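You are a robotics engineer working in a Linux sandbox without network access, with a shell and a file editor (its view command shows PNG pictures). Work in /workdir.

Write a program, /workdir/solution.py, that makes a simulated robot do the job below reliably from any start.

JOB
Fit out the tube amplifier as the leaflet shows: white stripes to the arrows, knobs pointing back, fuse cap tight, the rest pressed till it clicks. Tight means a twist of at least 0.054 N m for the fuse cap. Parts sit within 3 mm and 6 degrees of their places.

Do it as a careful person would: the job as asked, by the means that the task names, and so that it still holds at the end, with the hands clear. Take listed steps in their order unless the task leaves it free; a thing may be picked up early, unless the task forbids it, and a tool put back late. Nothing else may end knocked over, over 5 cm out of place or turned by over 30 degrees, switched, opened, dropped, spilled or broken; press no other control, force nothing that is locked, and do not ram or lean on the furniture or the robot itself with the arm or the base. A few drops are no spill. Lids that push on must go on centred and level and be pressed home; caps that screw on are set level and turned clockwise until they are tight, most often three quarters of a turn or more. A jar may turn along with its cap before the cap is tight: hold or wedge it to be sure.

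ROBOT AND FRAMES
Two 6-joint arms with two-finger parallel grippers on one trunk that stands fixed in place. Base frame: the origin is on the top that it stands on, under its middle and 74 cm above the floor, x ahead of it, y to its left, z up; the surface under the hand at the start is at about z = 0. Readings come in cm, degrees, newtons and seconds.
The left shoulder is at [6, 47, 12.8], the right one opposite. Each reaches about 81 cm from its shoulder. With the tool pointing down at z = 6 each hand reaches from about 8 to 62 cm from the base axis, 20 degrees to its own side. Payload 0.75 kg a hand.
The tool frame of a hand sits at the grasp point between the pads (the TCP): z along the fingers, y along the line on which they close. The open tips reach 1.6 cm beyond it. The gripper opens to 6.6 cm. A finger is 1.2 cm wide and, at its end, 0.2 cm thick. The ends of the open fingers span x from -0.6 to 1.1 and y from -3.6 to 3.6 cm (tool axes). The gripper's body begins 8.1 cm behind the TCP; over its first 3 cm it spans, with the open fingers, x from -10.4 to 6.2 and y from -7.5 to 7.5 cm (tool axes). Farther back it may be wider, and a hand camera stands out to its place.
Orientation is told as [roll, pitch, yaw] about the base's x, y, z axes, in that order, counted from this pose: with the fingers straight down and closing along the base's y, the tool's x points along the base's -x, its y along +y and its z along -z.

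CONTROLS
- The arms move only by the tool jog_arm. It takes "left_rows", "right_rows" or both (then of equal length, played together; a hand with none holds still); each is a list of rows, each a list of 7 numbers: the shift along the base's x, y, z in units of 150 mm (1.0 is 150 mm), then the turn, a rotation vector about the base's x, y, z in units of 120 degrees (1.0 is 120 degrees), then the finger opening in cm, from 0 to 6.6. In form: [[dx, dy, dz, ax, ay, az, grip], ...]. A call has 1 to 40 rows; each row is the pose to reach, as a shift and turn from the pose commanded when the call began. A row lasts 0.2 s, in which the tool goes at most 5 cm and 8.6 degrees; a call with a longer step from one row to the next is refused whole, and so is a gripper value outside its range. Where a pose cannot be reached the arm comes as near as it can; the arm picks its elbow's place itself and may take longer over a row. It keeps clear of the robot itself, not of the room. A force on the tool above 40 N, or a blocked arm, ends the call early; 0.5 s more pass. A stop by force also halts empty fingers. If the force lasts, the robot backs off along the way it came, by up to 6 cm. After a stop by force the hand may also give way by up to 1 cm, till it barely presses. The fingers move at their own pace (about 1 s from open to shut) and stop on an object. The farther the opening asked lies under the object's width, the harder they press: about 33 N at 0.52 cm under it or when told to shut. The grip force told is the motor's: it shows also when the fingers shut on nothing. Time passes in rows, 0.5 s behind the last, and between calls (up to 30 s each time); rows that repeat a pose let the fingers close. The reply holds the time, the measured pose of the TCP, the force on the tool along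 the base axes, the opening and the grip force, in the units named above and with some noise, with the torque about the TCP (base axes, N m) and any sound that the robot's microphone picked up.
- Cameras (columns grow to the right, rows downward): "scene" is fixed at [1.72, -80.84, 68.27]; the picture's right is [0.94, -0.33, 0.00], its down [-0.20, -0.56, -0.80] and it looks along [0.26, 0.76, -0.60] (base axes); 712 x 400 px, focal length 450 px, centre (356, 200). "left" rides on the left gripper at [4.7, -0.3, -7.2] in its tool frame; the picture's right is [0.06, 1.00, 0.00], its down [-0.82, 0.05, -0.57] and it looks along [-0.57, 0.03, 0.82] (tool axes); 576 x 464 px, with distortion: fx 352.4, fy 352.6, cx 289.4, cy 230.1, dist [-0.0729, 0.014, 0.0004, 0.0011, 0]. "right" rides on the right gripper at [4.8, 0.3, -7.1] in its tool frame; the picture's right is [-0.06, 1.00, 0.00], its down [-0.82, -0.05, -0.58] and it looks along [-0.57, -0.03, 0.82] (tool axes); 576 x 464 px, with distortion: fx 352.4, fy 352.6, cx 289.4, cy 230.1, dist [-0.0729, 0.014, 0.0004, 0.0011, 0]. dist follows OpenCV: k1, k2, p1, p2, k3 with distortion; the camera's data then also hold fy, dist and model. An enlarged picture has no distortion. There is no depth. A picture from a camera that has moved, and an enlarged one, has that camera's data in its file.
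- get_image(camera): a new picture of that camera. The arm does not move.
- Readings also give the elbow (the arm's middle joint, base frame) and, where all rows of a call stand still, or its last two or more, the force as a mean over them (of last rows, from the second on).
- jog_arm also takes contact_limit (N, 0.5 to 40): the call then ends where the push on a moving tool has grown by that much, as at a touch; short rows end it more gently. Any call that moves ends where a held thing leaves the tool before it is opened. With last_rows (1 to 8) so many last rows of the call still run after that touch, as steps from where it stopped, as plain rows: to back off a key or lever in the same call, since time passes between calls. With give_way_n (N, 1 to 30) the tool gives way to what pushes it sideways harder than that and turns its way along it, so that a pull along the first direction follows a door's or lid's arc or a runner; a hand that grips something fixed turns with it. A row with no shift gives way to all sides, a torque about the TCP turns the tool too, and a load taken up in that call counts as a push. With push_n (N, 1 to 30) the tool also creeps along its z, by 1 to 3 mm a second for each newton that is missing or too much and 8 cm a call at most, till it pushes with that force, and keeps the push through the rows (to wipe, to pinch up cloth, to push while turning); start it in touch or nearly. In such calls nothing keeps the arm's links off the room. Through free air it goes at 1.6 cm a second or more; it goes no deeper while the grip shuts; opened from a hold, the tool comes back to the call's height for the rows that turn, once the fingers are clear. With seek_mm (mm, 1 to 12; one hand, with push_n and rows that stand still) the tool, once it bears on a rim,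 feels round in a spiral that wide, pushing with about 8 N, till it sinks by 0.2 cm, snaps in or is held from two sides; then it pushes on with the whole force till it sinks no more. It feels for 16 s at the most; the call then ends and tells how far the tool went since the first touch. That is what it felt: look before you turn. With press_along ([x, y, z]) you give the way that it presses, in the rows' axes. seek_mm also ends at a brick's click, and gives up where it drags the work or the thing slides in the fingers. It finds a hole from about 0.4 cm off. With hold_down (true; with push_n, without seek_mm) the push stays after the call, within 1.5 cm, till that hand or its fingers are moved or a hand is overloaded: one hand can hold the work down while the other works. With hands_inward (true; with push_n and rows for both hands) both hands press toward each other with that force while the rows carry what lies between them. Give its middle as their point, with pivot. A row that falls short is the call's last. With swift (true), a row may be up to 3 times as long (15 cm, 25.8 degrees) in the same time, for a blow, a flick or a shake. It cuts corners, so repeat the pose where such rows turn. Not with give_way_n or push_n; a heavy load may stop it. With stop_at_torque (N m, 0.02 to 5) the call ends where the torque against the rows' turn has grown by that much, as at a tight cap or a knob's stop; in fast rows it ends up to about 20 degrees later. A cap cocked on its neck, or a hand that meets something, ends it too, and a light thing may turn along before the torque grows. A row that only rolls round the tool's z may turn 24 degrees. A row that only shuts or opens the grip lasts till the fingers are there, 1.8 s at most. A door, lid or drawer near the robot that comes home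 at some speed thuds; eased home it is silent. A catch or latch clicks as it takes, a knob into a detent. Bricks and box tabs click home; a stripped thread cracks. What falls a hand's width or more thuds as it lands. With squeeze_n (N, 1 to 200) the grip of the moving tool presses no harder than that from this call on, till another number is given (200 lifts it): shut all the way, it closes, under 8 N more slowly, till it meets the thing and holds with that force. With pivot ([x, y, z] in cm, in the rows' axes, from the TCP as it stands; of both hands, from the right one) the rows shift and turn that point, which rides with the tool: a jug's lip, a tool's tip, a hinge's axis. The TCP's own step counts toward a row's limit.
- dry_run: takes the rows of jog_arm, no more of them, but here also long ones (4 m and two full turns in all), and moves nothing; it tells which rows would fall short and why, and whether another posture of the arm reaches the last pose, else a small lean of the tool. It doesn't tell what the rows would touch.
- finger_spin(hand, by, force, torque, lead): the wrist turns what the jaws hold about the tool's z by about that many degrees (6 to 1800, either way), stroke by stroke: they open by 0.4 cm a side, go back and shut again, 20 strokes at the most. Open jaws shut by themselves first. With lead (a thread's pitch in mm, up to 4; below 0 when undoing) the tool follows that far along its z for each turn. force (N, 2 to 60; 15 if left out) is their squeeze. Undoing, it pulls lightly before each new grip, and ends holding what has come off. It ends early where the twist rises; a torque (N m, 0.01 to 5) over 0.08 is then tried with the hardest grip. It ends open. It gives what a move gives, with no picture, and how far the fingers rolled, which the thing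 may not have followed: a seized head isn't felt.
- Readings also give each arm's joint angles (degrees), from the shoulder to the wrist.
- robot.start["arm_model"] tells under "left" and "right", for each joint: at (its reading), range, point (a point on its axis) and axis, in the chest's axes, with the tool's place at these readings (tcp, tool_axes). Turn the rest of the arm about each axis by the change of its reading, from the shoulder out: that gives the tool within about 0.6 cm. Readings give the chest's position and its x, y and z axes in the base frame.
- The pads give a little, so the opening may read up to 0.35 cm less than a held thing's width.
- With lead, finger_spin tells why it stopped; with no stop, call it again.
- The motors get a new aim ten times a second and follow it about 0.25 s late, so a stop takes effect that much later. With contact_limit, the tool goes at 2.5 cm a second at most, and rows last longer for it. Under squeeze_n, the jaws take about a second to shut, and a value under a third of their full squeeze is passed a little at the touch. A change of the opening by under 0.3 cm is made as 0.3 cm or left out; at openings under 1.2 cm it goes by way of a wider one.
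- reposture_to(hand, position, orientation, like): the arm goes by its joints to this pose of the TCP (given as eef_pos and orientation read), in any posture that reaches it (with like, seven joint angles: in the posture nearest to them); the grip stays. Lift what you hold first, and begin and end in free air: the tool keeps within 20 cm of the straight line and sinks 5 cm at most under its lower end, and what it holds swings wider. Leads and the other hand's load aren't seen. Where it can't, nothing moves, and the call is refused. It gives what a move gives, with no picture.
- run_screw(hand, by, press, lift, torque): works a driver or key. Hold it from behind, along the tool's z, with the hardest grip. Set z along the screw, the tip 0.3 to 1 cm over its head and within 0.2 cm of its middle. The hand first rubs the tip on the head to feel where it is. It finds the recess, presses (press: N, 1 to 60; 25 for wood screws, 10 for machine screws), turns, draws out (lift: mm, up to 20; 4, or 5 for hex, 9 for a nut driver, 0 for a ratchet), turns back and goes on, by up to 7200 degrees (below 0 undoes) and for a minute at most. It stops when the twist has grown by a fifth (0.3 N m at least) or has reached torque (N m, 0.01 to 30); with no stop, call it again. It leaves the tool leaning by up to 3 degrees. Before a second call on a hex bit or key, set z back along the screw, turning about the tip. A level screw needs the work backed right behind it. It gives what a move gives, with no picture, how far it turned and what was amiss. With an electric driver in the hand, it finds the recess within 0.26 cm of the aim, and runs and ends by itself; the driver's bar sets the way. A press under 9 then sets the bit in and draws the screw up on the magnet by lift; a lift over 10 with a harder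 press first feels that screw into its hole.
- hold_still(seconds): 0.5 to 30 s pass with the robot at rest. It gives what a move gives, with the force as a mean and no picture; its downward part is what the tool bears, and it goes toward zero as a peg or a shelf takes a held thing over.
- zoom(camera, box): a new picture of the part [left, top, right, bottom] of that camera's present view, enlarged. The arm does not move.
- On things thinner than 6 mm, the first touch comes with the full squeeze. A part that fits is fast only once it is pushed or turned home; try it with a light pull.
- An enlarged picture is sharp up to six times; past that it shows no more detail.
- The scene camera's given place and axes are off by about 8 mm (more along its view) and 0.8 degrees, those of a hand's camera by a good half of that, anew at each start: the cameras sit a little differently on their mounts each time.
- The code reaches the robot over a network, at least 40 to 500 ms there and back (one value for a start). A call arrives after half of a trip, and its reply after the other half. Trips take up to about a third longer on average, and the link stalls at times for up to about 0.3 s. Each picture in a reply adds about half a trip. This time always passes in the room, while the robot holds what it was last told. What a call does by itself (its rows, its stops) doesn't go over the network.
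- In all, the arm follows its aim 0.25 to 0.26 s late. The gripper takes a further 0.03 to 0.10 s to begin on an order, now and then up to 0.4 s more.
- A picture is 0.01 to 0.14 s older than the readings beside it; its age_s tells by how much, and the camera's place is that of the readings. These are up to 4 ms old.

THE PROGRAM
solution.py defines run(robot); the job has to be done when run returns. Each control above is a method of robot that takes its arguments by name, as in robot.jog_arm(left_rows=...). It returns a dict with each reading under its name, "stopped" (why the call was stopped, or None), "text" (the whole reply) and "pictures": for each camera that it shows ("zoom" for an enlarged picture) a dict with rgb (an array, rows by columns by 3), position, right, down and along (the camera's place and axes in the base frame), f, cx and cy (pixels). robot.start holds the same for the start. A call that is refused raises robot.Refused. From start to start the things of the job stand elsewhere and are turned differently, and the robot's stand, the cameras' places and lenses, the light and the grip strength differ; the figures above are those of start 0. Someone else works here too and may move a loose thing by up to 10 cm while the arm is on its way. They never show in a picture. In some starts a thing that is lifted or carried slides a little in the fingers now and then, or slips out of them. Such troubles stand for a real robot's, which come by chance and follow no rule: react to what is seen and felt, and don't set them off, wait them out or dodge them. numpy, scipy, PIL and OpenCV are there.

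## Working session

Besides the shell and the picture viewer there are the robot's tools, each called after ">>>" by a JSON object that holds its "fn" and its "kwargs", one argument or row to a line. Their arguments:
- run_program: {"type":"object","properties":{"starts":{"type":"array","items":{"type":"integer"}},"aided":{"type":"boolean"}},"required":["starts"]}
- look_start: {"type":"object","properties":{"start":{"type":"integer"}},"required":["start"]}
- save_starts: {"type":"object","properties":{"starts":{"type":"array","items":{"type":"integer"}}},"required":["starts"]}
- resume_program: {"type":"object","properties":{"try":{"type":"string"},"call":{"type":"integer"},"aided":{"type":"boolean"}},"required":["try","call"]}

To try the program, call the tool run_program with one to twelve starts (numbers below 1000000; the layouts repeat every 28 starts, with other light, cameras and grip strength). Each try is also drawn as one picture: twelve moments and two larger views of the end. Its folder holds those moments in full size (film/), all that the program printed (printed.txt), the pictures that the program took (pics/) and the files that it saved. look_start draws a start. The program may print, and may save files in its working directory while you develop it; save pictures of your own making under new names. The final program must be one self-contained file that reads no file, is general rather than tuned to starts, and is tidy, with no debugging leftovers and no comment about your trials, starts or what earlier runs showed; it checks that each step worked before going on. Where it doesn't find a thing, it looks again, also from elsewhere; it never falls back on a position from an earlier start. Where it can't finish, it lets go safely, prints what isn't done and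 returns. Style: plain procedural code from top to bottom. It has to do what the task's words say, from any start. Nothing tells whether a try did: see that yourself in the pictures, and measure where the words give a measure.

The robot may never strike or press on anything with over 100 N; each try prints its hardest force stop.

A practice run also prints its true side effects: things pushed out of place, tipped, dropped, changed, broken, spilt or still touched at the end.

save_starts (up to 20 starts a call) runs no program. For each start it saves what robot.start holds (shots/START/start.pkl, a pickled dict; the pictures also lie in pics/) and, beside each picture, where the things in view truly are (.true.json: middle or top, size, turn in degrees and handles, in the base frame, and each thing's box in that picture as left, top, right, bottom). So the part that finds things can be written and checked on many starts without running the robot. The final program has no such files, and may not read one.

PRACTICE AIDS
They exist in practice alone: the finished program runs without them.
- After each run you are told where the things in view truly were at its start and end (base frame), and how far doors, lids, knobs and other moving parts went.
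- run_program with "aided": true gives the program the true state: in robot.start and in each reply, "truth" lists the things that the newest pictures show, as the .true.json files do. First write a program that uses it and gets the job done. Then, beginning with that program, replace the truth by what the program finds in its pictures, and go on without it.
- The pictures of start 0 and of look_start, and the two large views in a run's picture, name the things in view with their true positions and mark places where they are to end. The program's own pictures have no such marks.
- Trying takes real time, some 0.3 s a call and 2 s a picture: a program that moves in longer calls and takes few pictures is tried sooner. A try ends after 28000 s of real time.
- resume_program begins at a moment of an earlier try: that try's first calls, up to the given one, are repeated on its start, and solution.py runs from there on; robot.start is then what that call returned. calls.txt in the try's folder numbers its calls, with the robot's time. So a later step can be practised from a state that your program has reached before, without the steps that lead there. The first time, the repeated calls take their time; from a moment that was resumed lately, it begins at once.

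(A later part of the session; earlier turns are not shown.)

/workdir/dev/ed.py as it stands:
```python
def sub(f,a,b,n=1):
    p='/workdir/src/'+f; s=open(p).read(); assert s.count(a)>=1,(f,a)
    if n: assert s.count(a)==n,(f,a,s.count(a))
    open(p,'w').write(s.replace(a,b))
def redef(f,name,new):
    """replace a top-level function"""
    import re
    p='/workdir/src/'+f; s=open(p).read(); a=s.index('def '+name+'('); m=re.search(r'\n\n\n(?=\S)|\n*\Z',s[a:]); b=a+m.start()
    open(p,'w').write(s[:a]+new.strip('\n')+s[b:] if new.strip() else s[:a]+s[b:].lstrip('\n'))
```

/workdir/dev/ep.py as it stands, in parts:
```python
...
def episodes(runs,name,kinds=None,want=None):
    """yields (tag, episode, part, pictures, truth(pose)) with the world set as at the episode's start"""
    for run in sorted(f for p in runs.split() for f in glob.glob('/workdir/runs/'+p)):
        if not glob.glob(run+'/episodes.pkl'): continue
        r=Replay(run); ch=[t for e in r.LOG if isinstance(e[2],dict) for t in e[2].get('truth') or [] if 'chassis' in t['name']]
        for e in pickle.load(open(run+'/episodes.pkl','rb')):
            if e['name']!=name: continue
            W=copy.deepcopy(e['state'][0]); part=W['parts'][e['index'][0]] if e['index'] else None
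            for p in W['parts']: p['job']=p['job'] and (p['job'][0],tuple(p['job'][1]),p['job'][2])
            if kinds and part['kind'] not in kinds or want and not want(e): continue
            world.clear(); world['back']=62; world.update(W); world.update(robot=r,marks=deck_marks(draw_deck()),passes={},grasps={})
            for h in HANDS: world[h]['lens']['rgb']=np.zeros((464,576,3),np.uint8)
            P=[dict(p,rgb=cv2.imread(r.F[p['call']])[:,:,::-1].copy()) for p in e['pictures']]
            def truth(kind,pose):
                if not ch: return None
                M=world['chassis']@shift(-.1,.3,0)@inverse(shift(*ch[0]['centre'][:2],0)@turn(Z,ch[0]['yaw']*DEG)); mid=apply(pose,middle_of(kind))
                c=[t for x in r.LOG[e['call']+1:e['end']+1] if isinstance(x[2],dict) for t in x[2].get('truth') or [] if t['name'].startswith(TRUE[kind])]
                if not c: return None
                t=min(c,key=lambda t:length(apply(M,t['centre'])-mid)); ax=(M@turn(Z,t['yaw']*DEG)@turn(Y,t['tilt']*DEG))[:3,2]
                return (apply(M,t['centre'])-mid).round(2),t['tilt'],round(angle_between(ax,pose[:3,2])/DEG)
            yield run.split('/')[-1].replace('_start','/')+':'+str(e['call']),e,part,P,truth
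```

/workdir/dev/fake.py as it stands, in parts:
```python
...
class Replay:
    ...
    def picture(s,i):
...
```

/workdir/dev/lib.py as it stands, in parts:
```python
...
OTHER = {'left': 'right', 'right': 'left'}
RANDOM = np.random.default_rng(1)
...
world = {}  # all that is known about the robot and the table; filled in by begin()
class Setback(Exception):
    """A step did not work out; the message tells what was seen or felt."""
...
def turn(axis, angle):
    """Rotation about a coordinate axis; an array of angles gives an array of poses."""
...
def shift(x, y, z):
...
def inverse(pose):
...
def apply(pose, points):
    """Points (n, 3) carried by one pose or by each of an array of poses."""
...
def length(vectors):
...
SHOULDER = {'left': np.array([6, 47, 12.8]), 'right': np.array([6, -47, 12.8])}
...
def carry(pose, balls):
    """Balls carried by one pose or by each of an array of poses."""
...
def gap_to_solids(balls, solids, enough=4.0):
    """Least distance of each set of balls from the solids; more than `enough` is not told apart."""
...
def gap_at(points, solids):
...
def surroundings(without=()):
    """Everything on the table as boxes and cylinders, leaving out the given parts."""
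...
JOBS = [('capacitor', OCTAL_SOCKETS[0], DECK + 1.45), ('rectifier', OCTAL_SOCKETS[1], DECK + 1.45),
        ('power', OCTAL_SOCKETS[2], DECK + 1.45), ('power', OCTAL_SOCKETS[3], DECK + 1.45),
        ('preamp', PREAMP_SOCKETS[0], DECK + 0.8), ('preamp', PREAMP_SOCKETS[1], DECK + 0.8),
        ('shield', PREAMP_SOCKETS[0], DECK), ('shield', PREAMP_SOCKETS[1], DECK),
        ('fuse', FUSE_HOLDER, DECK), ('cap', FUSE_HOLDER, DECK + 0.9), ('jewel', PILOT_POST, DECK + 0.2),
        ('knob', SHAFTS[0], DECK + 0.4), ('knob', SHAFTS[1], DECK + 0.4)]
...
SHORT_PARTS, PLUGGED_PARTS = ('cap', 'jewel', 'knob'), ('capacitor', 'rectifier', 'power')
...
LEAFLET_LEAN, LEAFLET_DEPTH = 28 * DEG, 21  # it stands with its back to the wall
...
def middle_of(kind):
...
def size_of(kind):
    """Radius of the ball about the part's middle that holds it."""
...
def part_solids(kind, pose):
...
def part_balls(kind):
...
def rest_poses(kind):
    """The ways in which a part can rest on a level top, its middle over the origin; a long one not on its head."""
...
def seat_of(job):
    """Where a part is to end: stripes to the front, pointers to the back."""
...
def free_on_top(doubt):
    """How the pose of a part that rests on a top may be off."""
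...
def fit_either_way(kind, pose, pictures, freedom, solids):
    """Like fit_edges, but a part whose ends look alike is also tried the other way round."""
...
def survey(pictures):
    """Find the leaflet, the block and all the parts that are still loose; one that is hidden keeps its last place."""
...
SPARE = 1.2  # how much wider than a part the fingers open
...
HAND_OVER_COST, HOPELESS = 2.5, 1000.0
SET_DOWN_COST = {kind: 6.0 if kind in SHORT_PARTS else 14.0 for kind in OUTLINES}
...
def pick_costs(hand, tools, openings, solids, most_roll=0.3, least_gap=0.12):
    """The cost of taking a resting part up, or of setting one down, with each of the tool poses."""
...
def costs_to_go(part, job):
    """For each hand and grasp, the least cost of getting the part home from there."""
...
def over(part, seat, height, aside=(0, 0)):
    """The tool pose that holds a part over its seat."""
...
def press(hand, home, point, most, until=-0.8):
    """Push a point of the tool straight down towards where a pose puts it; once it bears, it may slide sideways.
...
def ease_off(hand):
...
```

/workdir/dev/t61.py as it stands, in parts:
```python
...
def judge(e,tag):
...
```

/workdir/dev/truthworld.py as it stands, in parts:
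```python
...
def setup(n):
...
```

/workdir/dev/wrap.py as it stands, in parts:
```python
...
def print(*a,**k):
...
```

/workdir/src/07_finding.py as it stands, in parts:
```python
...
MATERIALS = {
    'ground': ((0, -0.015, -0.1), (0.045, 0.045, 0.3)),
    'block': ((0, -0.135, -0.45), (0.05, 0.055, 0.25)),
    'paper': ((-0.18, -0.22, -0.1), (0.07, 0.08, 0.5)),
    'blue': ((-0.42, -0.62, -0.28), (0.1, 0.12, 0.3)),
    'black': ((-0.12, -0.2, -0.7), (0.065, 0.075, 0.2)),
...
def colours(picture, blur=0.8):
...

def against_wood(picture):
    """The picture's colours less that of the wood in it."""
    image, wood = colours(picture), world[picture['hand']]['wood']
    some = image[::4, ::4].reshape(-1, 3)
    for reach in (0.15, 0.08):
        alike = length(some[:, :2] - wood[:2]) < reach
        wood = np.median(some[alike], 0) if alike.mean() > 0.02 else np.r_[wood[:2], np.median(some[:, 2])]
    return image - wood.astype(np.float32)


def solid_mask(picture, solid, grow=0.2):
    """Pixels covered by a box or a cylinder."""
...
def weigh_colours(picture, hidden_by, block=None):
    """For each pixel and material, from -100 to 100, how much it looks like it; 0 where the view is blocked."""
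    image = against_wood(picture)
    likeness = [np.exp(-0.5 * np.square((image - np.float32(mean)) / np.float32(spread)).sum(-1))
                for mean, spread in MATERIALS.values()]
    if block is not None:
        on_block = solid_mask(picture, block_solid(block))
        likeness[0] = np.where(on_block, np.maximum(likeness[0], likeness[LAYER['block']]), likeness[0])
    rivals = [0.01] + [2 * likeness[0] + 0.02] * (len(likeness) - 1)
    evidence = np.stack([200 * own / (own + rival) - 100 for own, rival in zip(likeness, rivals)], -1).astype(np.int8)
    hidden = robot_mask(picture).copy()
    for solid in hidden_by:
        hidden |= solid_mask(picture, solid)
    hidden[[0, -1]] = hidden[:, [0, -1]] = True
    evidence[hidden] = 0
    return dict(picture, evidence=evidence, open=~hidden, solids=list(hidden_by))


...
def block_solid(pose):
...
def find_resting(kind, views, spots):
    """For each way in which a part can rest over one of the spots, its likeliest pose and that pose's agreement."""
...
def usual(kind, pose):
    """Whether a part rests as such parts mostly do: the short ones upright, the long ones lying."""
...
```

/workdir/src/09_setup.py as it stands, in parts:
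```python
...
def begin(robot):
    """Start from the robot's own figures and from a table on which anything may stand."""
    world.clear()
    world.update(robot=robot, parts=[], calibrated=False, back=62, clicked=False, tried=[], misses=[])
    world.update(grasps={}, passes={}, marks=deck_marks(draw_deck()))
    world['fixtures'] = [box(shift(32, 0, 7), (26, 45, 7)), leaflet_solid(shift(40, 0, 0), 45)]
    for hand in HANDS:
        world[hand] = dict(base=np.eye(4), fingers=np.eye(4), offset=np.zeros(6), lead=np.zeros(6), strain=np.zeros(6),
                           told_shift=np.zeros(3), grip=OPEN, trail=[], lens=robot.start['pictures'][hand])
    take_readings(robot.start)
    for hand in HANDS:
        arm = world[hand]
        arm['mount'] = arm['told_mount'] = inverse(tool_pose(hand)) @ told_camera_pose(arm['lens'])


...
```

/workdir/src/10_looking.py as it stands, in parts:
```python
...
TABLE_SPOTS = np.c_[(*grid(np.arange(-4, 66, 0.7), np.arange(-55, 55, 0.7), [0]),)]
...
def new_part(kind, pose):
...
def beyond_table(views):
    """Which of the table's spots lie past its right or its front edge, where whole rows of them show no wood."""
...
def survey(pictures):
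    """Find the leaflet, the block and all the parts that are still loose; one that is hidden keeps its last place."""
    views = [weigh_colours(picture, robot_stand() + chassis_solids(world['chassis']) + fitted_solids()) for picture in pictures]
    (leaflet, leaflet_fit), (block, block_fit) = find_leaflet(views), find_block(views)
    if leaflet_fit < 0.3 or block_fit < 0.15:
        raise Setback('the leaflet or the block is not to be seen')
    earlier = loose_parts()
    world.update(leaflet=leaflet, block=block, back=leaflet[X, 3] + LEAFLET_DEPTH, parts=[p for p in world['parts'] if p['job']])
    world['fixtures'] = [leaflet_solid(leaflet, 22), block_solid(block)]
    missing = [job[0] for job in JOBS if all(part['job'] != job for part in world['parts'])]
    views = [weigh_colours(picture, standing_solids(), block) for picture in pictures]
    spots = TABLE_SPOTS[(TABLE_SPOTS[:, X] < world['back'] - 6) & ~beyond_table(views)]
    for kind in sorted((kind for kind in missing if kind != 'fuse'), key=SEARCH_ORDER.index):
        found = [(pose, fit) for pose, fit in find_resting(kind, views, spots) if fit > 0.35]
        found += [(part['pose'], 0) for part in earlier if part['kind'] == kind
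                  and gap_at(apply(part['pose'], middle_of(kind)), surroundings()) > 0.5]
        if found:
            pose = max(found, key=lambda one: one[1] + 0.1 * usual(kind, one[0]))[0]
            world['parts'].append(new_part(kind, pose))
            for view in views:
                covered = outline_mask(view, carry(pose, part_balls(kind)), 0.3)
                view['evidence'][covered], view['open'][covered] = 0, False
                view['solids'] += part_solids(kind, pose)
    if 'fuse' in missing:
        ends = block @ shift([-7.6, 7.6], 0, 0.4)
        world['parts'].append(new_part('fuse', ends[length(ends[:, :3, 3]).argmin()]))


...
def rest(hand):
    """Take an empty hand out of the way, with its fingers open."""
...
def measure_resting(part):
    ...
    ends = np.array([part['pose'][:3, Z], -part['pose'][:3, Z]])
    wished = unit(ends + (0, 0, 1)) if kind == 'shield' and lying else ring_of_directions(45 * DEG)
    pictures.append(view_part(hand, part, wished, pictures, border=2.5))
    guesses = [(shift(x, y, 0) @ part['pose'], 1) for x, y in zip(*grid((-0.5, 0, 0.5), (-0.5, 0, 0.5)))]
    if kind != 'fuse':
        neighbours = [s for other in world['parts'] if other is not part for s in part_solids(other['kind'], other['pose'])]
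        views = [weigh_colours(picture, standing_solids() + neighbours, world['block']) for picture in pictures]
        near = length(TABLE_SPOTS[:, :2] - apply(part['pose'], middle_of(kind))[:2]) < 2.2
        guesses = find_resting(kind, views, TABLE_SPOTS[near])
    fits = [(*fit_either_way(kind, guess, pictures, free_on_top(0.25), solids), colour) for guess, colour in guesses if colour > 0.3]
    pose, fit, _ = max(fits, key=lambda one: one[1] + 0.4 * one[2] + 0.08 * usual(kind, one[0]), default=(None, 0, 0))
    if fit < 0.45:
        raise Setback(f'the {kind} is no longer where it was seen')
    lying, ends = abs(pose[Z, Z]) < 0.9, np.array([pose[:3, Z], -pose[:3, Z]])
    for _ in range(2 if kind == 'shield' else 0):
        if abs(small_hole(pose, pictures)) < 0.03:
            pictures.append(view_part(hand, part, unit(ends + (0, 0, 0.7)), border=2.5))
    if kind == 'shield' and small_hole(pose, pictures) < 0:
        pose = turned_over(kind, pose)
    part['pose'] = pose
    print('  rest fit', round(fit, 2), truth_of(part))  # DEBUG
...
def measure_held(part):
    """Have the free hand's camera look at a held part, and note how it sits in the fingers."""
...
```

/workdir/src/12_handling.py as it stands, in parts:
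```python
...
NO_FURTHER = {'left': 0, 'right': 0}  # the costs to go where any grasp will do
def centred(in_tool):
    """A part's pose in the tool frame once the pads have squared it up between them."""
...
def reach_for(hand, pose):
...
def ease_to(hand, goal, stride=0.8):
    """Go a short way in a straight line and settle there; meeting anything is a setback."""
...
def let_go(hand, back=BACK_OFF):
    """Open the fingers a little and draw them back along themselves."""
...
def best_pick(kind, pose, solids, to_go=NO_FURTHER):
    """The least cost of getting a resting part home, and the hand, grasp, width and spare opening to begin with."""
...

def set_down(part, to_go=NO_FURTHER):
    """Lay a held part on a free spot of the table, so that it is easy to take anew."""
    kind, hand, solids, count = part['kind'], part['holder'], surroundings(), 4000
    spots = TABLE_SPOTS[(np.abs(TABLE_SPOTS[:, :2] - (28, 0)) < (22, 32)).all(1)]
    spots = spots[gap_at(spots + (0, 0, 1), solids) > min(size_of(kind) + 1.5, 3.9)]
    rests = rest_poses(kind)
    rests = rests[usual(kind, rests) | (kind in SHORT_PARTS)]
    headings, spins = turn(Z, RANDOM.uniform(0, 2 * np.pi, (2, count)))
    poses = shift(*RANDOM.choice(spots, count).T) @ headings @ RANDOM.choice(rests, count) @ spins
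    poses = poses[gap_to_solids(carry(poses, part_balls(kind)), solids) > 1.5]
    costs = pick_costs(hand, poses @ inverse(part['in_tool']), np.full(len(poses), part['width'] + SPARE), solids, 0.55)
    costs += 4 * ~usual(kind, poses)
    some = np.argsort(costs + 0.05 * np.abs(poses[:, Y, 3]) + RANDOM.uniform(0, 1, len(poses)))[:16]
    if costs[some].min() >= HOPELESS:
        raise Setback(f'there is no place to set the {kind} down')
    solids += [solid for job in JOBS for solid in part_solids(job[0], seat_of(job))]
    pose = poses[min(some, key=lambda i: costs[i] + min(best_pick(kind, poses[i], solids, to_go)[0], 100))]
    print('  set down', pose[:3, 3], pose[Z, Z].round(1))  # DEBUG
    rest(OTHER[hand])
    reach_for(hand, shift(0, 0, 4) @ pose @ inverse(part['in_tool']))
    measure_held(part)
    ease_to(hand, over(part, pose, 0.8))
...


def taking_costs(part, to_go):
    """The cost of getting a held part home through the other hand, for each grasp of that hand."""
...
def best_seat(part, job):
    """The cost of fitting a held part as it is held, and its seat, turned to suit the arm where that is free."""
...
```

```bash
cd /workdir/dev; cat > t85.py <<'E'
import collections,numpy as np
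R=[eval(l) for f in('/tmp/a84.txt','/tmp/b84.txt') for l in open(f) if l.startswith('(')]
T=collections.defaultdict(list)
for tag,k,o in R:
    best=max(o[:-1] or [(0,0,False,False)],key=lambda x:x[0]+.4*x[1]+.08*x[3]); p=o[-1]
    if best[2]: T[k].append((best[0],best[1],p[0],p[2]))
    if not best[2] or best[1]<.4 or (not p[2] and p[0]>.5): print(tag,k,'best',best[:3],'prior',p[0],p[2])
for k,v in T.items():
    v=np.array(v,float); print(k,len(v),'fit',np.percentile(v[:,0],(0,10,50)).round(2),'col',np.percentile(v[:,1],(0,10,50)).round(2),'prior ok',v[:,3].mean().round(2))
E
python3 t85.py
```

```text
045/140:81 capacitor best (0.84, 0.65, False) prior 0.84 False
045/140:157 rectifier best (0.7, 0.66, False) prior 0.71 False
045/140:230 power best (0.71, 0.71, False) prior 0.71 False
045/140:329 power best (0.7, 0.72, False) prior 0.7 False
045/140:1014 jewel best (0, 0, False) prior 0.23 False
045/142:75 capacitor best (0.82, 0.77, False) prior 0.82 False
045/142:149 rectifier best (0.72, 0.7, False) prior 0.71 False
045/142:228 power best (0.71, 0.71, False) prior 0.71 False
045/142:300 power best (0.72, 0.75, False) prior 0.72 False
045/143:76 capacitor best (0.84, 0.72, False) prior 0.84 False
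045/143:168 rectifier best (0.7, 0.72, False) prior 0.69 False
045/143:244 power best (0.72, 0.72, False) prior 0.71 False
045/143:323 power best (0.72, 0.78, False) prior 0.72 False
045/143:684 cap best (0, 0, False) prior 0.49 True
045/144:79 capacitor best (0.84, 0.69, False) prior 0.84 False
045/144:150 rectifier best (0.74, 0.73, False) prior 0.74 False
045/144:353 power best (0.7, 0.74, False) prior 0.7 False
045/146:78 capacitor best (0.84, 0.24, True) prior 0.84 True
045/146:129 capacitor best (0.85, 0.34, True) prior 0.85 True
045/146:200 capacitor best (0.84, 0.21, True) prior 0.85 True
045/146:252 capacitor best (0.85, 0.25, True) prior 0.85 True
045/146:309 capacitor best (0.85, 0.2, True) prior 0.85 True
045/146:361 capacitor best (0.86, 0.25, True) prior 0.85 True
045/151:79 capacitor best (0.39, 0.01, False) prior 0.6 False
045/151:131 capacitor best (0.85, 0.76, False) prior 0.85 False
045/151:208 rectifier best (0.72, 0.72, False) prior 0.72 False
045/151:290 power best (0.73, 0.68, False) prior 0.73 False
045/151:373 power best (0.73, 0.75, False) prior 0.73 False
045/151:524 preamp best (0.29, 0.46, False) prior 0.36 False
045/151:579 preamp best (0.43, 0.45, False) prior 0.34 False
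045/151:999 cap best (0.81, 0.38, True) prior 0.81 True
045/151:1071 cap best (0.77, 0.36, True) prior 0.78 True
045/151:1197 cap best (0.77, 0.38, True) prior 0.76 True
045/151:1561 knob best (0.84, 0.34, True) prior 0.84 True
045/152:75 capacitor best (0.88, 0.72, False) prior 0.89 False
045/152:159 rectifier best (0.74, 0.62, False) prior 0.74 False
045/152:234 power best (0.68, 0.35, True) prior 0.68 True
045/152:312 power best (0.74, 0.66, False) prior 0.73 False
045/152:1052 knob best (0.86, 0.32, True) prior 0.85 True
045/152:1109 knob best (0.82, 0.29, True) prior 0.82 True
045/152:1163 knob best (0.85, 0.31, True) prior 0.85 True
045/156:79 capacitor best (0.84, 0.62, False) prior 0.83 False
045/156:152 rectifier best (0.73, 0.78, False) prior 0.73 False
045/156:232 power best (0.72, 0.72, False) prior 0.72 False
045/156:322 power best (0.74, 0.6, False) prior 0.74 False
045/156:426 preamp best (0.76, 0.75, False) prior 0.77 False
040/72:76 capacitor best (0.55, 0.21, False) prior 0.55 False
040/72:115 capacitor best (0.85, 0.62, False) prior 0.85 False
040/72:200 capacitor best (0.8, 0.67, False) prior 0.8 False
040/72:252 rectifier best (0.74, 0.72, False) prior 0.76 False
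040/72:348 power best (0.72, 0.7, False) prior 0.74 False
040/72:440 power best (0.73, 0.68, False) prior 0.72 False
040/72:528 preamp best (0.74, 0.7, False) prior 0.75 False
040/72:989 shield best (0.34, 0.1, False) prior 0.66 True
040/72:1040 shield best (0.31, 0.18, False) prior 0.5 False
041/109:80 capacitor best (0.85, 0.76, False) prior 0.84 False
041/109:243 rectifier best (0.71, 0.62, False) prior 0.71 False
041/109:353 power best (0.73, 0.72, False) prior 0.73 False
041/109:430 power best (0.74, 0.76, False) prior 0.74 False
041/109:1022 cap best (0.37, 0.26, False) prior 0.33 False
041/109:1067 cap best (0, 0, False) prior 0.27 False
041/109:1109 cap best (0.81, 0.36, True) prior 0.8 True
041/91:76 capacitor best (0.82, 0.73, False) prior 0.82 False
041/91:182 rectifier best (0.71, 0.75, False) prior 0.71 False
041/91:249 power best (0.69, 0.73, False) prior 0.7 False
041/91:326 power best (0.73, 0.73, False) prior 0.73 False
041/91:601 shield best (0, 0, False) prior 0.47 True
041/91:649 shield best (0.78, 0.63, False) prior 0.77 False
042/101:78 capacitor best (0.82, 0.74, False) prior 0.82 False
042/101:154 rectifier best (0.72, 0.75, False) prior 0.71 False
042/101:227 power best (0.7, 0.71, False) prior 0.69 False
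042/101:306 power best (0.71, 0.67, False) prior 0.71 False
042/102:80 capacitor best (0.87, 0.75, False) prior 0.87 False
042/102:160 rectifier best (0.73, 0.72, False) prior 0.73 False
042/102:231 power best (0.7, 0.7, False) prior 0.71 False
042/102:306 power best (0.73, 0.73, False) prior 0.73 False
042/102:491 preamp best (0.75, 0.63, False) prior 0.75 False
042/104:77 capacitor best (0.84, 0.77, False) prior 0.84 False
042/104:138 capacitor best (0.85, 0.76, False) prior 0.84 False
042/104:216 rectifier best (0.71, 0.69, False) prior 0.71 False
042/104:375 power best (0.7, 0.71, False) prior 0.7 False
042/104:454 power best (0.7, 0.74, False) prior 0.7 False
042/104:620 preamp best (0.72, 0.69, False) prior 0.71 False
042/105:80 capacitor best (0.82, 0.72, False) prior 0.82 False
042/105:150 rectifier best (0.74, 0.57, False) prior 0.74 False
042/105:209 power best (0.71, 0.74, False) prior 0.7 False
042/105:289 power best (0.73, 0.73, False) prior 0.73 False
042/105:440 preamp best (0.79, 0.67, False) prior 0.79 False
042/105:951 jewel best (0.88, 0.87, True) prior 0.57 False
042/105:1051 knob best (0.85, 0.38, True) prior 0.85 True
042/107:78 capacitor best (0.86, 0.69, False) prior 0.86 False
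042/107:152 rectifier best (0.7, 0.68, False) prior 0.7 False
042/107:208 power best (0.59, 0.71, False) prior 0.59 False
042/107:316 power best (0.72, 0.69, False) prior 0.72 False
042/107:424 preamp best (0.75, 0.77, False) prior 0.76 False
042/108:79 capacitor best (0.87, 0.65, False) prior 0.87 False
042/108:154 rectifier best (0.74, 0.66, False) prior 0.73 False
042/108:223 power best (0.7, 0.65, False) prior 0.7 False
042/108:279 power best (0.71, 0.65, False) prior 0.71 False
042/110:79 capacitor best (0.81, 0.63, False) prior 0.82 False
042/110:151 rectifier best (0.74, 0.65, False) prior 0.74 False
042/110:225 power best (0.7, 0.73, False) prior 0.7 False
042/110:314 power best (0.73, 0.63, False) prior 0.73 False
042/111:76 capacitor best (0.83, 0.68, False) prior 0.82 False
042/111:151 rectifier best (0.7, 0.73, False) prior 0.7 False
042/111:223 power best (0.72, 0.67, False) prior 0.72 False
042/111:336 power best (0.66, 0.72, False) prior 0.67 False
042/111:420 preamp best (0, 0, False) prior 0.26 False
042/111:466 preamp best (0.76, 0.71, False) prior 0.76 False
042/111:541 preamp best (0.72, 0.7, False) prior 0.71 False
042/111:1008 jewel best (0.91, 0.87, True) prior 0.6 False
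042/121:83 capacitor best (0.81, 0.72, False) prior 0.82 False
042/121:161 rectifier best (0.69, 0.65, False) prior 0.7 False
042/121:217 power best (0.67, 0.7, False) prior 0.67 False
042/121:300 power best (0.68, 0.71, False) prior 0.7 False
042/121:461 preamp best (0.5, 0.25, True) prior 0.51 True
042/121:511 preamp best (0.75, 0.67, False) prior 0.75 False
preamp 30 fit [0.5  0.72 0.76] col [0.25 0.62 0.72] prior ok 1.0
shield 37 fit [0.67 0.7  0.74] col [0.57 0.63 0.7 ] prior ok 1.0
cap 31 fit [0.72 0.75 0.79] col [0.36 0.38 0.52] prior ok 1.0
jewel 17 fit [0.83 0.86 0.88] col [0.74 0.75 0.86] prior ok 0.82
knob 39 fit [0.76 0.82 0.84] col [0.29 0.37 0.55] prior ok 1.0
power 2 fit [0.68 0.68 0.68] col [0.35 0.37 0.43] prior ok 1.0
capacitor 6 fit [0.84 0.84 0.85] col [0.2  0.2  0.24] prior ok 1.0
```

```bash
cd /workdir/dev; grep -n "against_wood" ../src/*.py | cut -c1-140; python3 - <<'E'
from ed import *
redef('07_finding.py','against_wood','''def against_wood(picture, on_block):
    """The picture's colours less that of the table's wood in it."""
    image, wood = colours(picture), world[picture['hand']]['wood']
    some = (image[::4, ::4] - on_block[::4, ::4, None] * np.array(MATERIALS['block'][0])).reshape(-1, 3)
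    for reach in (0.15, 0.08):
        alike = length(some[:, :2] - wood[:2]) < reach
        wood = np.median(some[alike], 0) if alike.mean() > 0.02 else np.r_[wood[:2], np.median(some[:, 2])]
    return image - wood.astype(np.float32)
''')
sub('07_finding.py',"""    image = against_wood(picture)
""","""    on_block = np.zeros(picture['rgb'].shape[:2], bool) if block is None else solid_mask(picture, block_solid(block))
    image = against_wood(picture, on_block)
""")
sub('07_finding.py',"""    if block is not None:
        on_block = solid_mask(picture, block_solid(block))
        likeness[0] = np.where(""","""    likeness[0] = np.where(""")
sub('10_looking.py',"""        guesses = find_resting(kind, views, TABLE_SPOTS[near])
    fits = [(*fit_either_way(kind, guess, pictures, free_on_top(0.25), solids), colour) for guess, colour in guesses if colour > 0.3]
    pose, fit, _ = max(fits, key=lambda one: one[1] + 0.4 * one[2] + 0.08 * usual(kind, one[0]), default=(None, 0, 0))
    if fit < 0.45:
        raise""","""        guesses = find_resting(kind, views, TABLE_SPOTS[near]) + [(part['pose'], 0)]
    fits = [(*fit_either_way(kind, guess, pictures, free_on_top(0.25), solids), max(colour, 0)) for guess, colour in guesses]
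    pose, fit, colour = max(fits, key=lambda one: one[1] + 0.4 * one[2] + 0.08 * usual(kind, one[0]))
    if fit + 0.4 * min(colour, 0.45) < 0.64:
        world['not_there'].append((kind, apply(part['pose'], middle_of(kind))))
        raise""")
sub('10_looking.py',"""    spots = TABLE_SPOTS[(TABLE_SPOTS[:, X] < world['back'] - 6) & ~beyond_table(views)]
""","""    behind, aside, _ = apply(inverse(leaflet), TABLE_SPOTS).T
    spots = TABLE_SPOTS[(behind < np.where(np.abs(aside) < 24, 0, LEAFLET_DEPTH - 6)) & ~beyond_table(views)]
""")
sub('10_looking.py',"""        found = [(pose, fit) for pose, fit in find_resting(kind, views, spots) if fit > 0.35]
""","""        doubts = np.zeros(len(spots)) + sum(length((spots - place)[:, :2]) < 3 for sought, place in world['not_there'] if sought == kind)
        found = [(pose, fit * 0.7 ** count) for count in np.unique(doubts)
                 for pose, fit in find_resting(kind, views, spots[doubts == count]) if fit > 0.35]
""")
sub('09_setup.py',"tried=[], misses=[])","tried=[], misses=[], not_there=[])")
sub('../dev/ep.py',"world['back']=62;","world['back']=62; world['not_there']=[];")
E
./build.sh -; OMP_NUM_THREADS=1 python3 t84.py "045_start146 045_start152" | grep "capacitor\|power\|knob" | cut -c1-170
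```

```text
../src/07_finding.py:37:def against_wood(picture):
../src/07_finding.py:59:    image = against_wood(picture)
2514 solution.py
('045/146:78', 'capacitor', [(0.42, 0.15, False, True), (0.84, 0.5, True, False), (0.85, -9.0, True, False)])
('045/146:129', 'capacitor', [(0.4, 0.16, False, True), (0.85, 0.48, True, False), (0.85, -9.0, True, False)])
('045/146:200', 'capacitor', [(0.41, 0.15, False, True), (0.85, 0.5, True, False), (0.85, -9.0, True, False)])
('045/146:252', 'capacitor', [(0.42, 0.16, False, True), (0.85, 0.5, True, False), (0.85, -9.0, True, False)])
('045/146:309', 'capacitor', [(0.42, 0.17, False, True), (0.85, 0.51, True, False), (0.86, -9.0, True, False)])
('045/146:361', 'capacitor', [(0.41, 0.16, False, True), (0.85, 0.5, True, False), (0.85, -9.0, True, False)])
('045/152:75', 'capacitor', [(0.43, 0.03, False, False), (0.89, 0.72, False, True), (0.89, -9.0, False, True)])
('045/152:234', 'power', [(0.45, 0.27, False, True), (0.68, 0.39, True, False), (0.68, -9.0, True, False)])
('045/152:312', 'power', [(0.41, 0.19, False, False), (0.75, 0.66, False, True), (0.74, -9.0, False, True)])
('045/152:1052', 'knob', [(0.85, 0.33, True, True), (0.56, 0.27, False, False), (0.53, 0.28, False, False), (0.46, 0.15, False, False), (0.85, -9.0, True, True)])
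('045/152:1109', 'knob', [(0.82, 0.29, True, True), (0.51, 0.27, False, False), (0.49, 0.25, False, False), (0.46, 0.13, False, False), (0.81, -9.0, True, True)])
('045/152:1163', 'knob', [(0.85, 0.32, True, True), (0.51, 0.23, False, False), (0.53, 0.27, False, False), (0.43, 0.12, False, False), (0.85, -9.0, True, True)])
```

```bash
cd /workdir/dev; cat > t86.py <<'E'
from ep import *
import lib
from t61 import judge
fr=lib.find_resting; S={}
def spy(kind,views,spots):
    f=fr(kind,views,spots); S.setdefault(kind,[]).append(round(float(max([s for p,s in f],default=0)),2)); return f
lib.find_resting=spy
for tag,e,part,P,truth in episodes(sys.argv[1],'survey',want=lambda e:e['call']<100 or len(sys.argv)>2):
    S.clear()
    try: survey(P); judge(e,tag+' '+' '.join(f'{k[:3]}{min(v)}' for k,v in S.items()))
    except Setback as x: print(tag,x)
E
(OMP_NUM_THREADS=1 timeout 570 python3 t86.py "045_* 044_* 043_*" > /tmp/a86.txt 2>&1 &); OMP_NUM_THREADS=1 timeout 570 python3 t86.py "042_* 041_*" > /tmp/b86.txt 2>&1; sleep 5; cat /tmp/?86.txt | cut -c1-200
```

```text
043/108:79 cap0.82 rec0.63 pow0.62 shi0.76 pre0.66 jew0.87 kno0.6 cap0.52 13 
043/110:79 cap0.76 rec0.76 pow0.76 shi0.6 pre0.73 jew0.9 kno0.69 cap0.73 13 
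044/102:81 cap0.81 rec0.69 pow0.66 shi0.69 pre0.68 jew0.84 kno0.72 cap0.72 13 
044/107:77 cap0.74 rec0.64 pow0.73 shi0.69 pre0.74 jew0.89 kno0.74 cap0.69 13 
044/110:79 cap0.77 rec0.77 pow0.75 shi0.6 pre0.74 jew0.89 kno0.69 cap0.74 13 
044/121:83 cap0.71 rec0.78 pow0.61 shi0.64 pre0.73 jew0.89 kno0.68 cap0.48 13 
045/140:81 cap0.75 rec0.72 pow0.72 shi0.65 pre0.74 jew0.9 kno0.69 cap0.71 13 
045/142:75 cap0.79 rec0.73 pow0.68 shi0.63 pre0.75 jew0.88 kno0.65 cap0.64 13 
045/143:76 cap0.75 rec0.78 pow0.77 shi0.64 pre0.73 jew0.89 kno0.7 cap0.73 13 
045/144:79 cap0.71 rec0.65 pow0.57 shi0.58 pre0.7 jew0.88 kno0.63 cap0.65 13 
045/146:78 cap0.61 rec0.66 pow0.64 shi0.67 pre0.62 jew0.9 kno0.61 cap0.56 13 
045/148:77 cap0.79 rec0.72 pow0.69 shi0.7 pre0.68 jew0.87 kno0.67 cap0.7 13 
045/151:79 cap0.78 rec0.7 pow0.72 shi0.69 pre0.74 jew0.84 kno0.63 cap0.61 13 
045/152:75 cap0.72 rec0.62 pow0.44 shi0.72 pre0.64 jew0.9 kno0.52 cap0.57 13 
045/156:79 cap0.73 rec0.76 pow0.69 shi0.7 pre0.71 jew0.89 kno0.67 cap0.66 13 
041/109:80 cap0.66 rec0.63 pow0.65 shi0.61 pre0.71 jew0.89 kno0.57 cap0.62 13 
041/85:79 cap0.73 rec0.69 pow0.64 shi0.67 pre0.75 jew0.87 kno0.67 cap0.57 13 
041/89:79 cap0.67 rec0.76 pow0.67 shi0.65 pre0.72 jew0.9 kno0.54 cap0.62 13 
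041/91:76 cap0.76 rec0.77 pow0.71 shi0.7 pre0.77 jew0.9 kno0.7 cap0.66 13 
041/92:79 cap0.74 rec0.75 pow0.69 shi0.72 pre0.76 jew0.82 kno0.61 cap0.55 13 
041/93:83 cap0.77 rec0.63 pow0.66 shi0.62 pre0.67 jew0.89 kno0.59 cap0.54 13 
041/94:77 cap0.76 rec0.68 pow0.69 shi0.69 pre0.61 jew0.91 kno0.6 cap0.61 13 
041/99:80 cap0.67 rec0.76 pow0.72 shi0.61 pre0.76 jew0.91 kno0.67 cap0.61 13 
042/101:78 cap0.77 rec0.75 pow0.71 shi0.64 pre0.69 jew0.89 kno0.66 cap0.64 13 jewel off 0.1/139
042/102:80 cap0.81 rec0.69 pow0.66 shi0.69 pre0.68 jew0.82 kno0.73 cap0.72 13 
042/104:77 cap0.74 rec0.72 pow0.75 shi0.68 pre0.75 jew0.9 kno0.6 cap0.64 13 
042/105:80 cap0.79 rec0.7 pow0.72 shi0.68 pre0.57 jew0.89 kno0.67 cap0.68 13 jewel off 0.4/122
042/107:78 cap0.74 rec0.66 pow0.73 shi0.68 pre0.73 jew0.9 kno0.73 cap0.67 13 
042/108:79 cap0.82 rec0.64 pow0.62 shi0.75 pre0.66 jew0.84 kno0.61 cap0.5 13 
042/110:79 cap0.75 rec0.76 pow0.75 shi0.59 pre0.75 jew0.91 kno0.68 cap0.72 13 
042/111:76 cap0.73 rec0.71 pow0.76 shi0.54 pre0.76 jew0.89 kno0.65 cap0.63 13 
042/121:83 cap0.71 rec0.78 pow0.61 shi0.65 pre0.72 jew0.88 kno0.69 cap0.48 13 
```

```bash
cd /workdir/dev; python3 - <<'E'
from ed import *
sub('10_looking.py',"spots[doubts == count]) if fit > 0.35]","spots[doubts == count]) if fit > 0.3]")
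redef('12_handling.py','set_down','''def free_spot(part, to_go):
    """A pose on the table to which a held part can be brought, and from which it is easy to take anew."""
    kind, hand, solids, count = part['kind'], part['holder'], surroundings(), 4000
    spots = TABLE_SPOTS[(np.abs(TABLE_SPOTS[:, :2] - (27, 0)) < (23, 32)).all(1)]
    spots = spots[gap_at(spots + (0, 0, 1), solids) > min(size_of(kind) + 1.5, 3.9)]
    rests = rest_poses(kind)
    rests = rests[usual(kind, rests) | (kind in SHORT_PARTS)]
    headings, spins = turn(Z, RANDOM.uniform(0, 2 * np.pi, (2, count)))
    poses = shift(*RANDOM.choice(spots, count).T) @ headings @ RANDOM.choice(rests, count) @ spins
    poses = poses[gap_to_solids(carry(poses, part_balls(kind)), solids) > 1.5]
    costs = pick_costs(hand, poses @ inverse(part['in_tool']), np.full(len(poses), part['width'] + SPARE), solids, 0.55)
    costs += 4 * ~usual(kind, poses)
    if costs.min() >= HOPELESS:
        raise Setback(f'there is no place to set the {kind} down')
    out_of_reach = np.maximum(length(poses[:, :2, 3] - SHOULDER[OTHER[hand]][:2]) - 55, 0)
    solids += [solid for job in JOBS for solid in part_solids(job[0], seat_of(job))]
    some, totals = np.argsort(costs + 0.3 * out_of_reach + RANDOM.uniform(0, 1, len(poses)))[:80], []
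    for i in some:
        totals.append(costs[i] + min(best_pick(kind, poses[i], solids, to_go)[0], 100))
        if len(totals) >= 16 and min(totals) < costs.min() + SET_DOWN_COST[kind]:
            break
    return poses[some[np.argmin(totals)]]


def set_down(part, to_go=NO_FURTHER):
    kind, hand, pose = part['kind'], part['holder'], free_spot(part, to_go)
    print('  set down', pose[:3, 3], pose[Z, Z].round(1))  # DEBUG
    rest(OTHER[hand])
    reach_for(hand, shift(0, 0, 4) @ pose @ inverse(part['in_tool']))
    measure_held(part)
    ease_to(hand, over(part, pose, 0.8))
    press(hand, over(part, pose, 0), apply(part['in_tool'], middle_of(kind)), 7)
    ease_off(hand)
    part.update(holder=None, pose=pose)
    let_go(hand)
''')
E
./build.sh -; cat truthworld.py; cat > t87.py <<'E'
from truthworld import *
import time
# plan-level simulation of bring_over for the short parts: number of set-downs
for n in map(int,sys.argv[1].split()):
    setup(n); out=[]
    for job in JOBS:
        k=job[0]; L=[p for p in world['parts'] if p['kind']==k and not p['job']]
        if not L: 
            world['parts'].append(dict(new_part(k,seat_of(job)),job=job)); continue
        part=min(L,key=lambda p:best_pick(k,p['pose'],surroundings([p]))[0])
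        if k in SHORT_PARTS:
            to_go=costs_to_go(part,job); steps=''
            for _ in range(6):
                cost,hand,g,w,s=best_pick(k,part['pose'],surroundings([part]),to_go); steps+=hand[0]
                if cost>=HOPELESS: steps+='!'; break
                part.update(holder=hand,in_tool=centred(inverse(g)),width=w)
                c,seat=best_seat(part,job); passing=taking_costs(part,to_go).min()
                if c<min(passing,SET_DOWN_COST[k]): break
                if passing<=SET_DOWN_COST[k]: steps+='P'; break
                t=time.time(); part.update(pose=free_spot(part,to_go),holder=None); steps+=f"({part['pose'][0,3]:.0f},{part['pose'][1,3]:.0f})"
            if len(steps)>1: out.append(k+':'+steps)
        part.update(job=job,pose=seat_of(job),holder=None)
    print(n,*out,flush=True)
E
(OMP_NUM_THREADS=1 timeout 570 python3 t87.py "$(seq 0 13)" > /tmp/a.txt 2>&1 &); OMP_NUM_THREADS=1 timeout 570 python3 t87.py "$(seq 14 27)" > /tmp/b.txt 2>&1; sleep 15; cat /tmp/a.txt /tmp/b.txt | awk 'NF>1'
```

```text
2523 solution.py
from data import *
import json,glob
def things(n):
    T=[]
    for m in (n,n+28):
        for f in glob.glob(f'/workdir/shots/{m}/pics/*.true.json'):
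            for t in json.load(open(f))['things']:
                if not any(t['name']==u['name'] and length(np.subtract(t['centre'],u['centre']))<1 for u in T): T.append(t)
    return T
def setup(n):
    begin(Ideal(n)); T=things(n)
    for h in HANDS: world[h]['q']=REST.copy()
    for t in T:
        x,y,z=t['centre']; P=shift(x,y,0)@turn(Z,t['yaw']*DEG)
        if 'chassis' in t['name']: world['chassis']=P@shift(.1,-.3,0)
        elif 'leaf' in t['name']: world['leaflet']=P@turn(Z,np.pi/2)@shift(-9.9,0,0)
        elif 'block' in t['name']: world['block']=P@turn(Z,np.pi/2)
        else:
            k=KIND[t['name'][:3]]
            if k=='fuse': continue
            if t['tilt']<20: pose=shift(x,y,z)@shift(*-middle_of(k))
            else: pose=shift(x,y,z)@turn(Z,t['yaw']*DEG)@turn(Y,t['tilt']*DEG)@shift(*-middle_of(k))@turn(Z,RANDOM.uniform(0,6.3)*(k in MARKS))
            world['parts'].append(new_part(k,pose))
    if 'block' not in world: world['block']=shift(100,100,0)
    ends=world['block']@shift([-7.6,7.6],0,.4); world['parts'].append(new_part('fuse',ends[length(ends[:,:3,3]).argmin()]))
    world['back']=world['leaflet'][0,3]+21 if 'leaflet' in world else 70; world['fixtures']=chassis_solids(world['chassis'])+[leaflet_solid(world['leaflet'],22),block_solid(world['block'])]
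0 cap:r(10,-7)r
5 cap:r(13,-7)r
6 cap:r(11,7)r
10 cap:r(18,-5)r
11 cap:r(9,8)l
12 cap:r(14,-6)r
19 cap:r(11,-6)l jewel:r(12,-5)l knob:r(12,14)l
20 cap:r(34,2)l
22 jewel:r(9,6)l knob:r(11,7)l
```

```bash
cd /workdir; ls; ls backup; wc -l src/*; cat dev/build.sh; ls runs | tail -5
```

```text
backup
dev
pics
runs
shots
solution.py
src
start0
view
src_1
src_2
src_3
src_4
src_5
src_6
src_7
src_8
src_9
   177 src/01_geometry.py
   140 src/02_space.py
   211 src/03_motion.py
   109 src/04_pictures.py
   218 src/05_chassis.py
   117 src/06_parts.py
   184 src/07_finding.py
   179 src/08_fitting.py
   151 src/09_setup.py
   200 src/10_looking.py
   154 src/11_planning.py
   201 src/12_handling.py
   233 src/13_seating.py
   156 src/14_job.py
  2430 total
#!/bin/bash
# build.sh [experiment.py|-]  (no argument: the final program, without the lines marked DEBUG)
cd /workdir
cat src/*.py > dev/lib0.py
(cat dev/lib0.py; echo "
def checkpoint(name): pass
def truth_of(part): return None
def dif(a,b): return (difference(a,b)/[DEG,DEG,DEG,1,1,1]).round(2)
def describe(G): return ''") > dev/lib.py
if [ -z "$1" ]; then grep -v '# DEBUG' dev/lib0.py > solution.py; elif [ "$1" = "-" ]; then cat dev/lib0.py dev/wrap.py > solution.py; else cat dev/lib0.py "$1" dev/wrap.py > solution.py; fi
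python3 -c "import ast;ast.parse(open('solution.py').read())" && wc -l solution.py
045_start146
045_start148
045_start151
045_start152
045_start156
```

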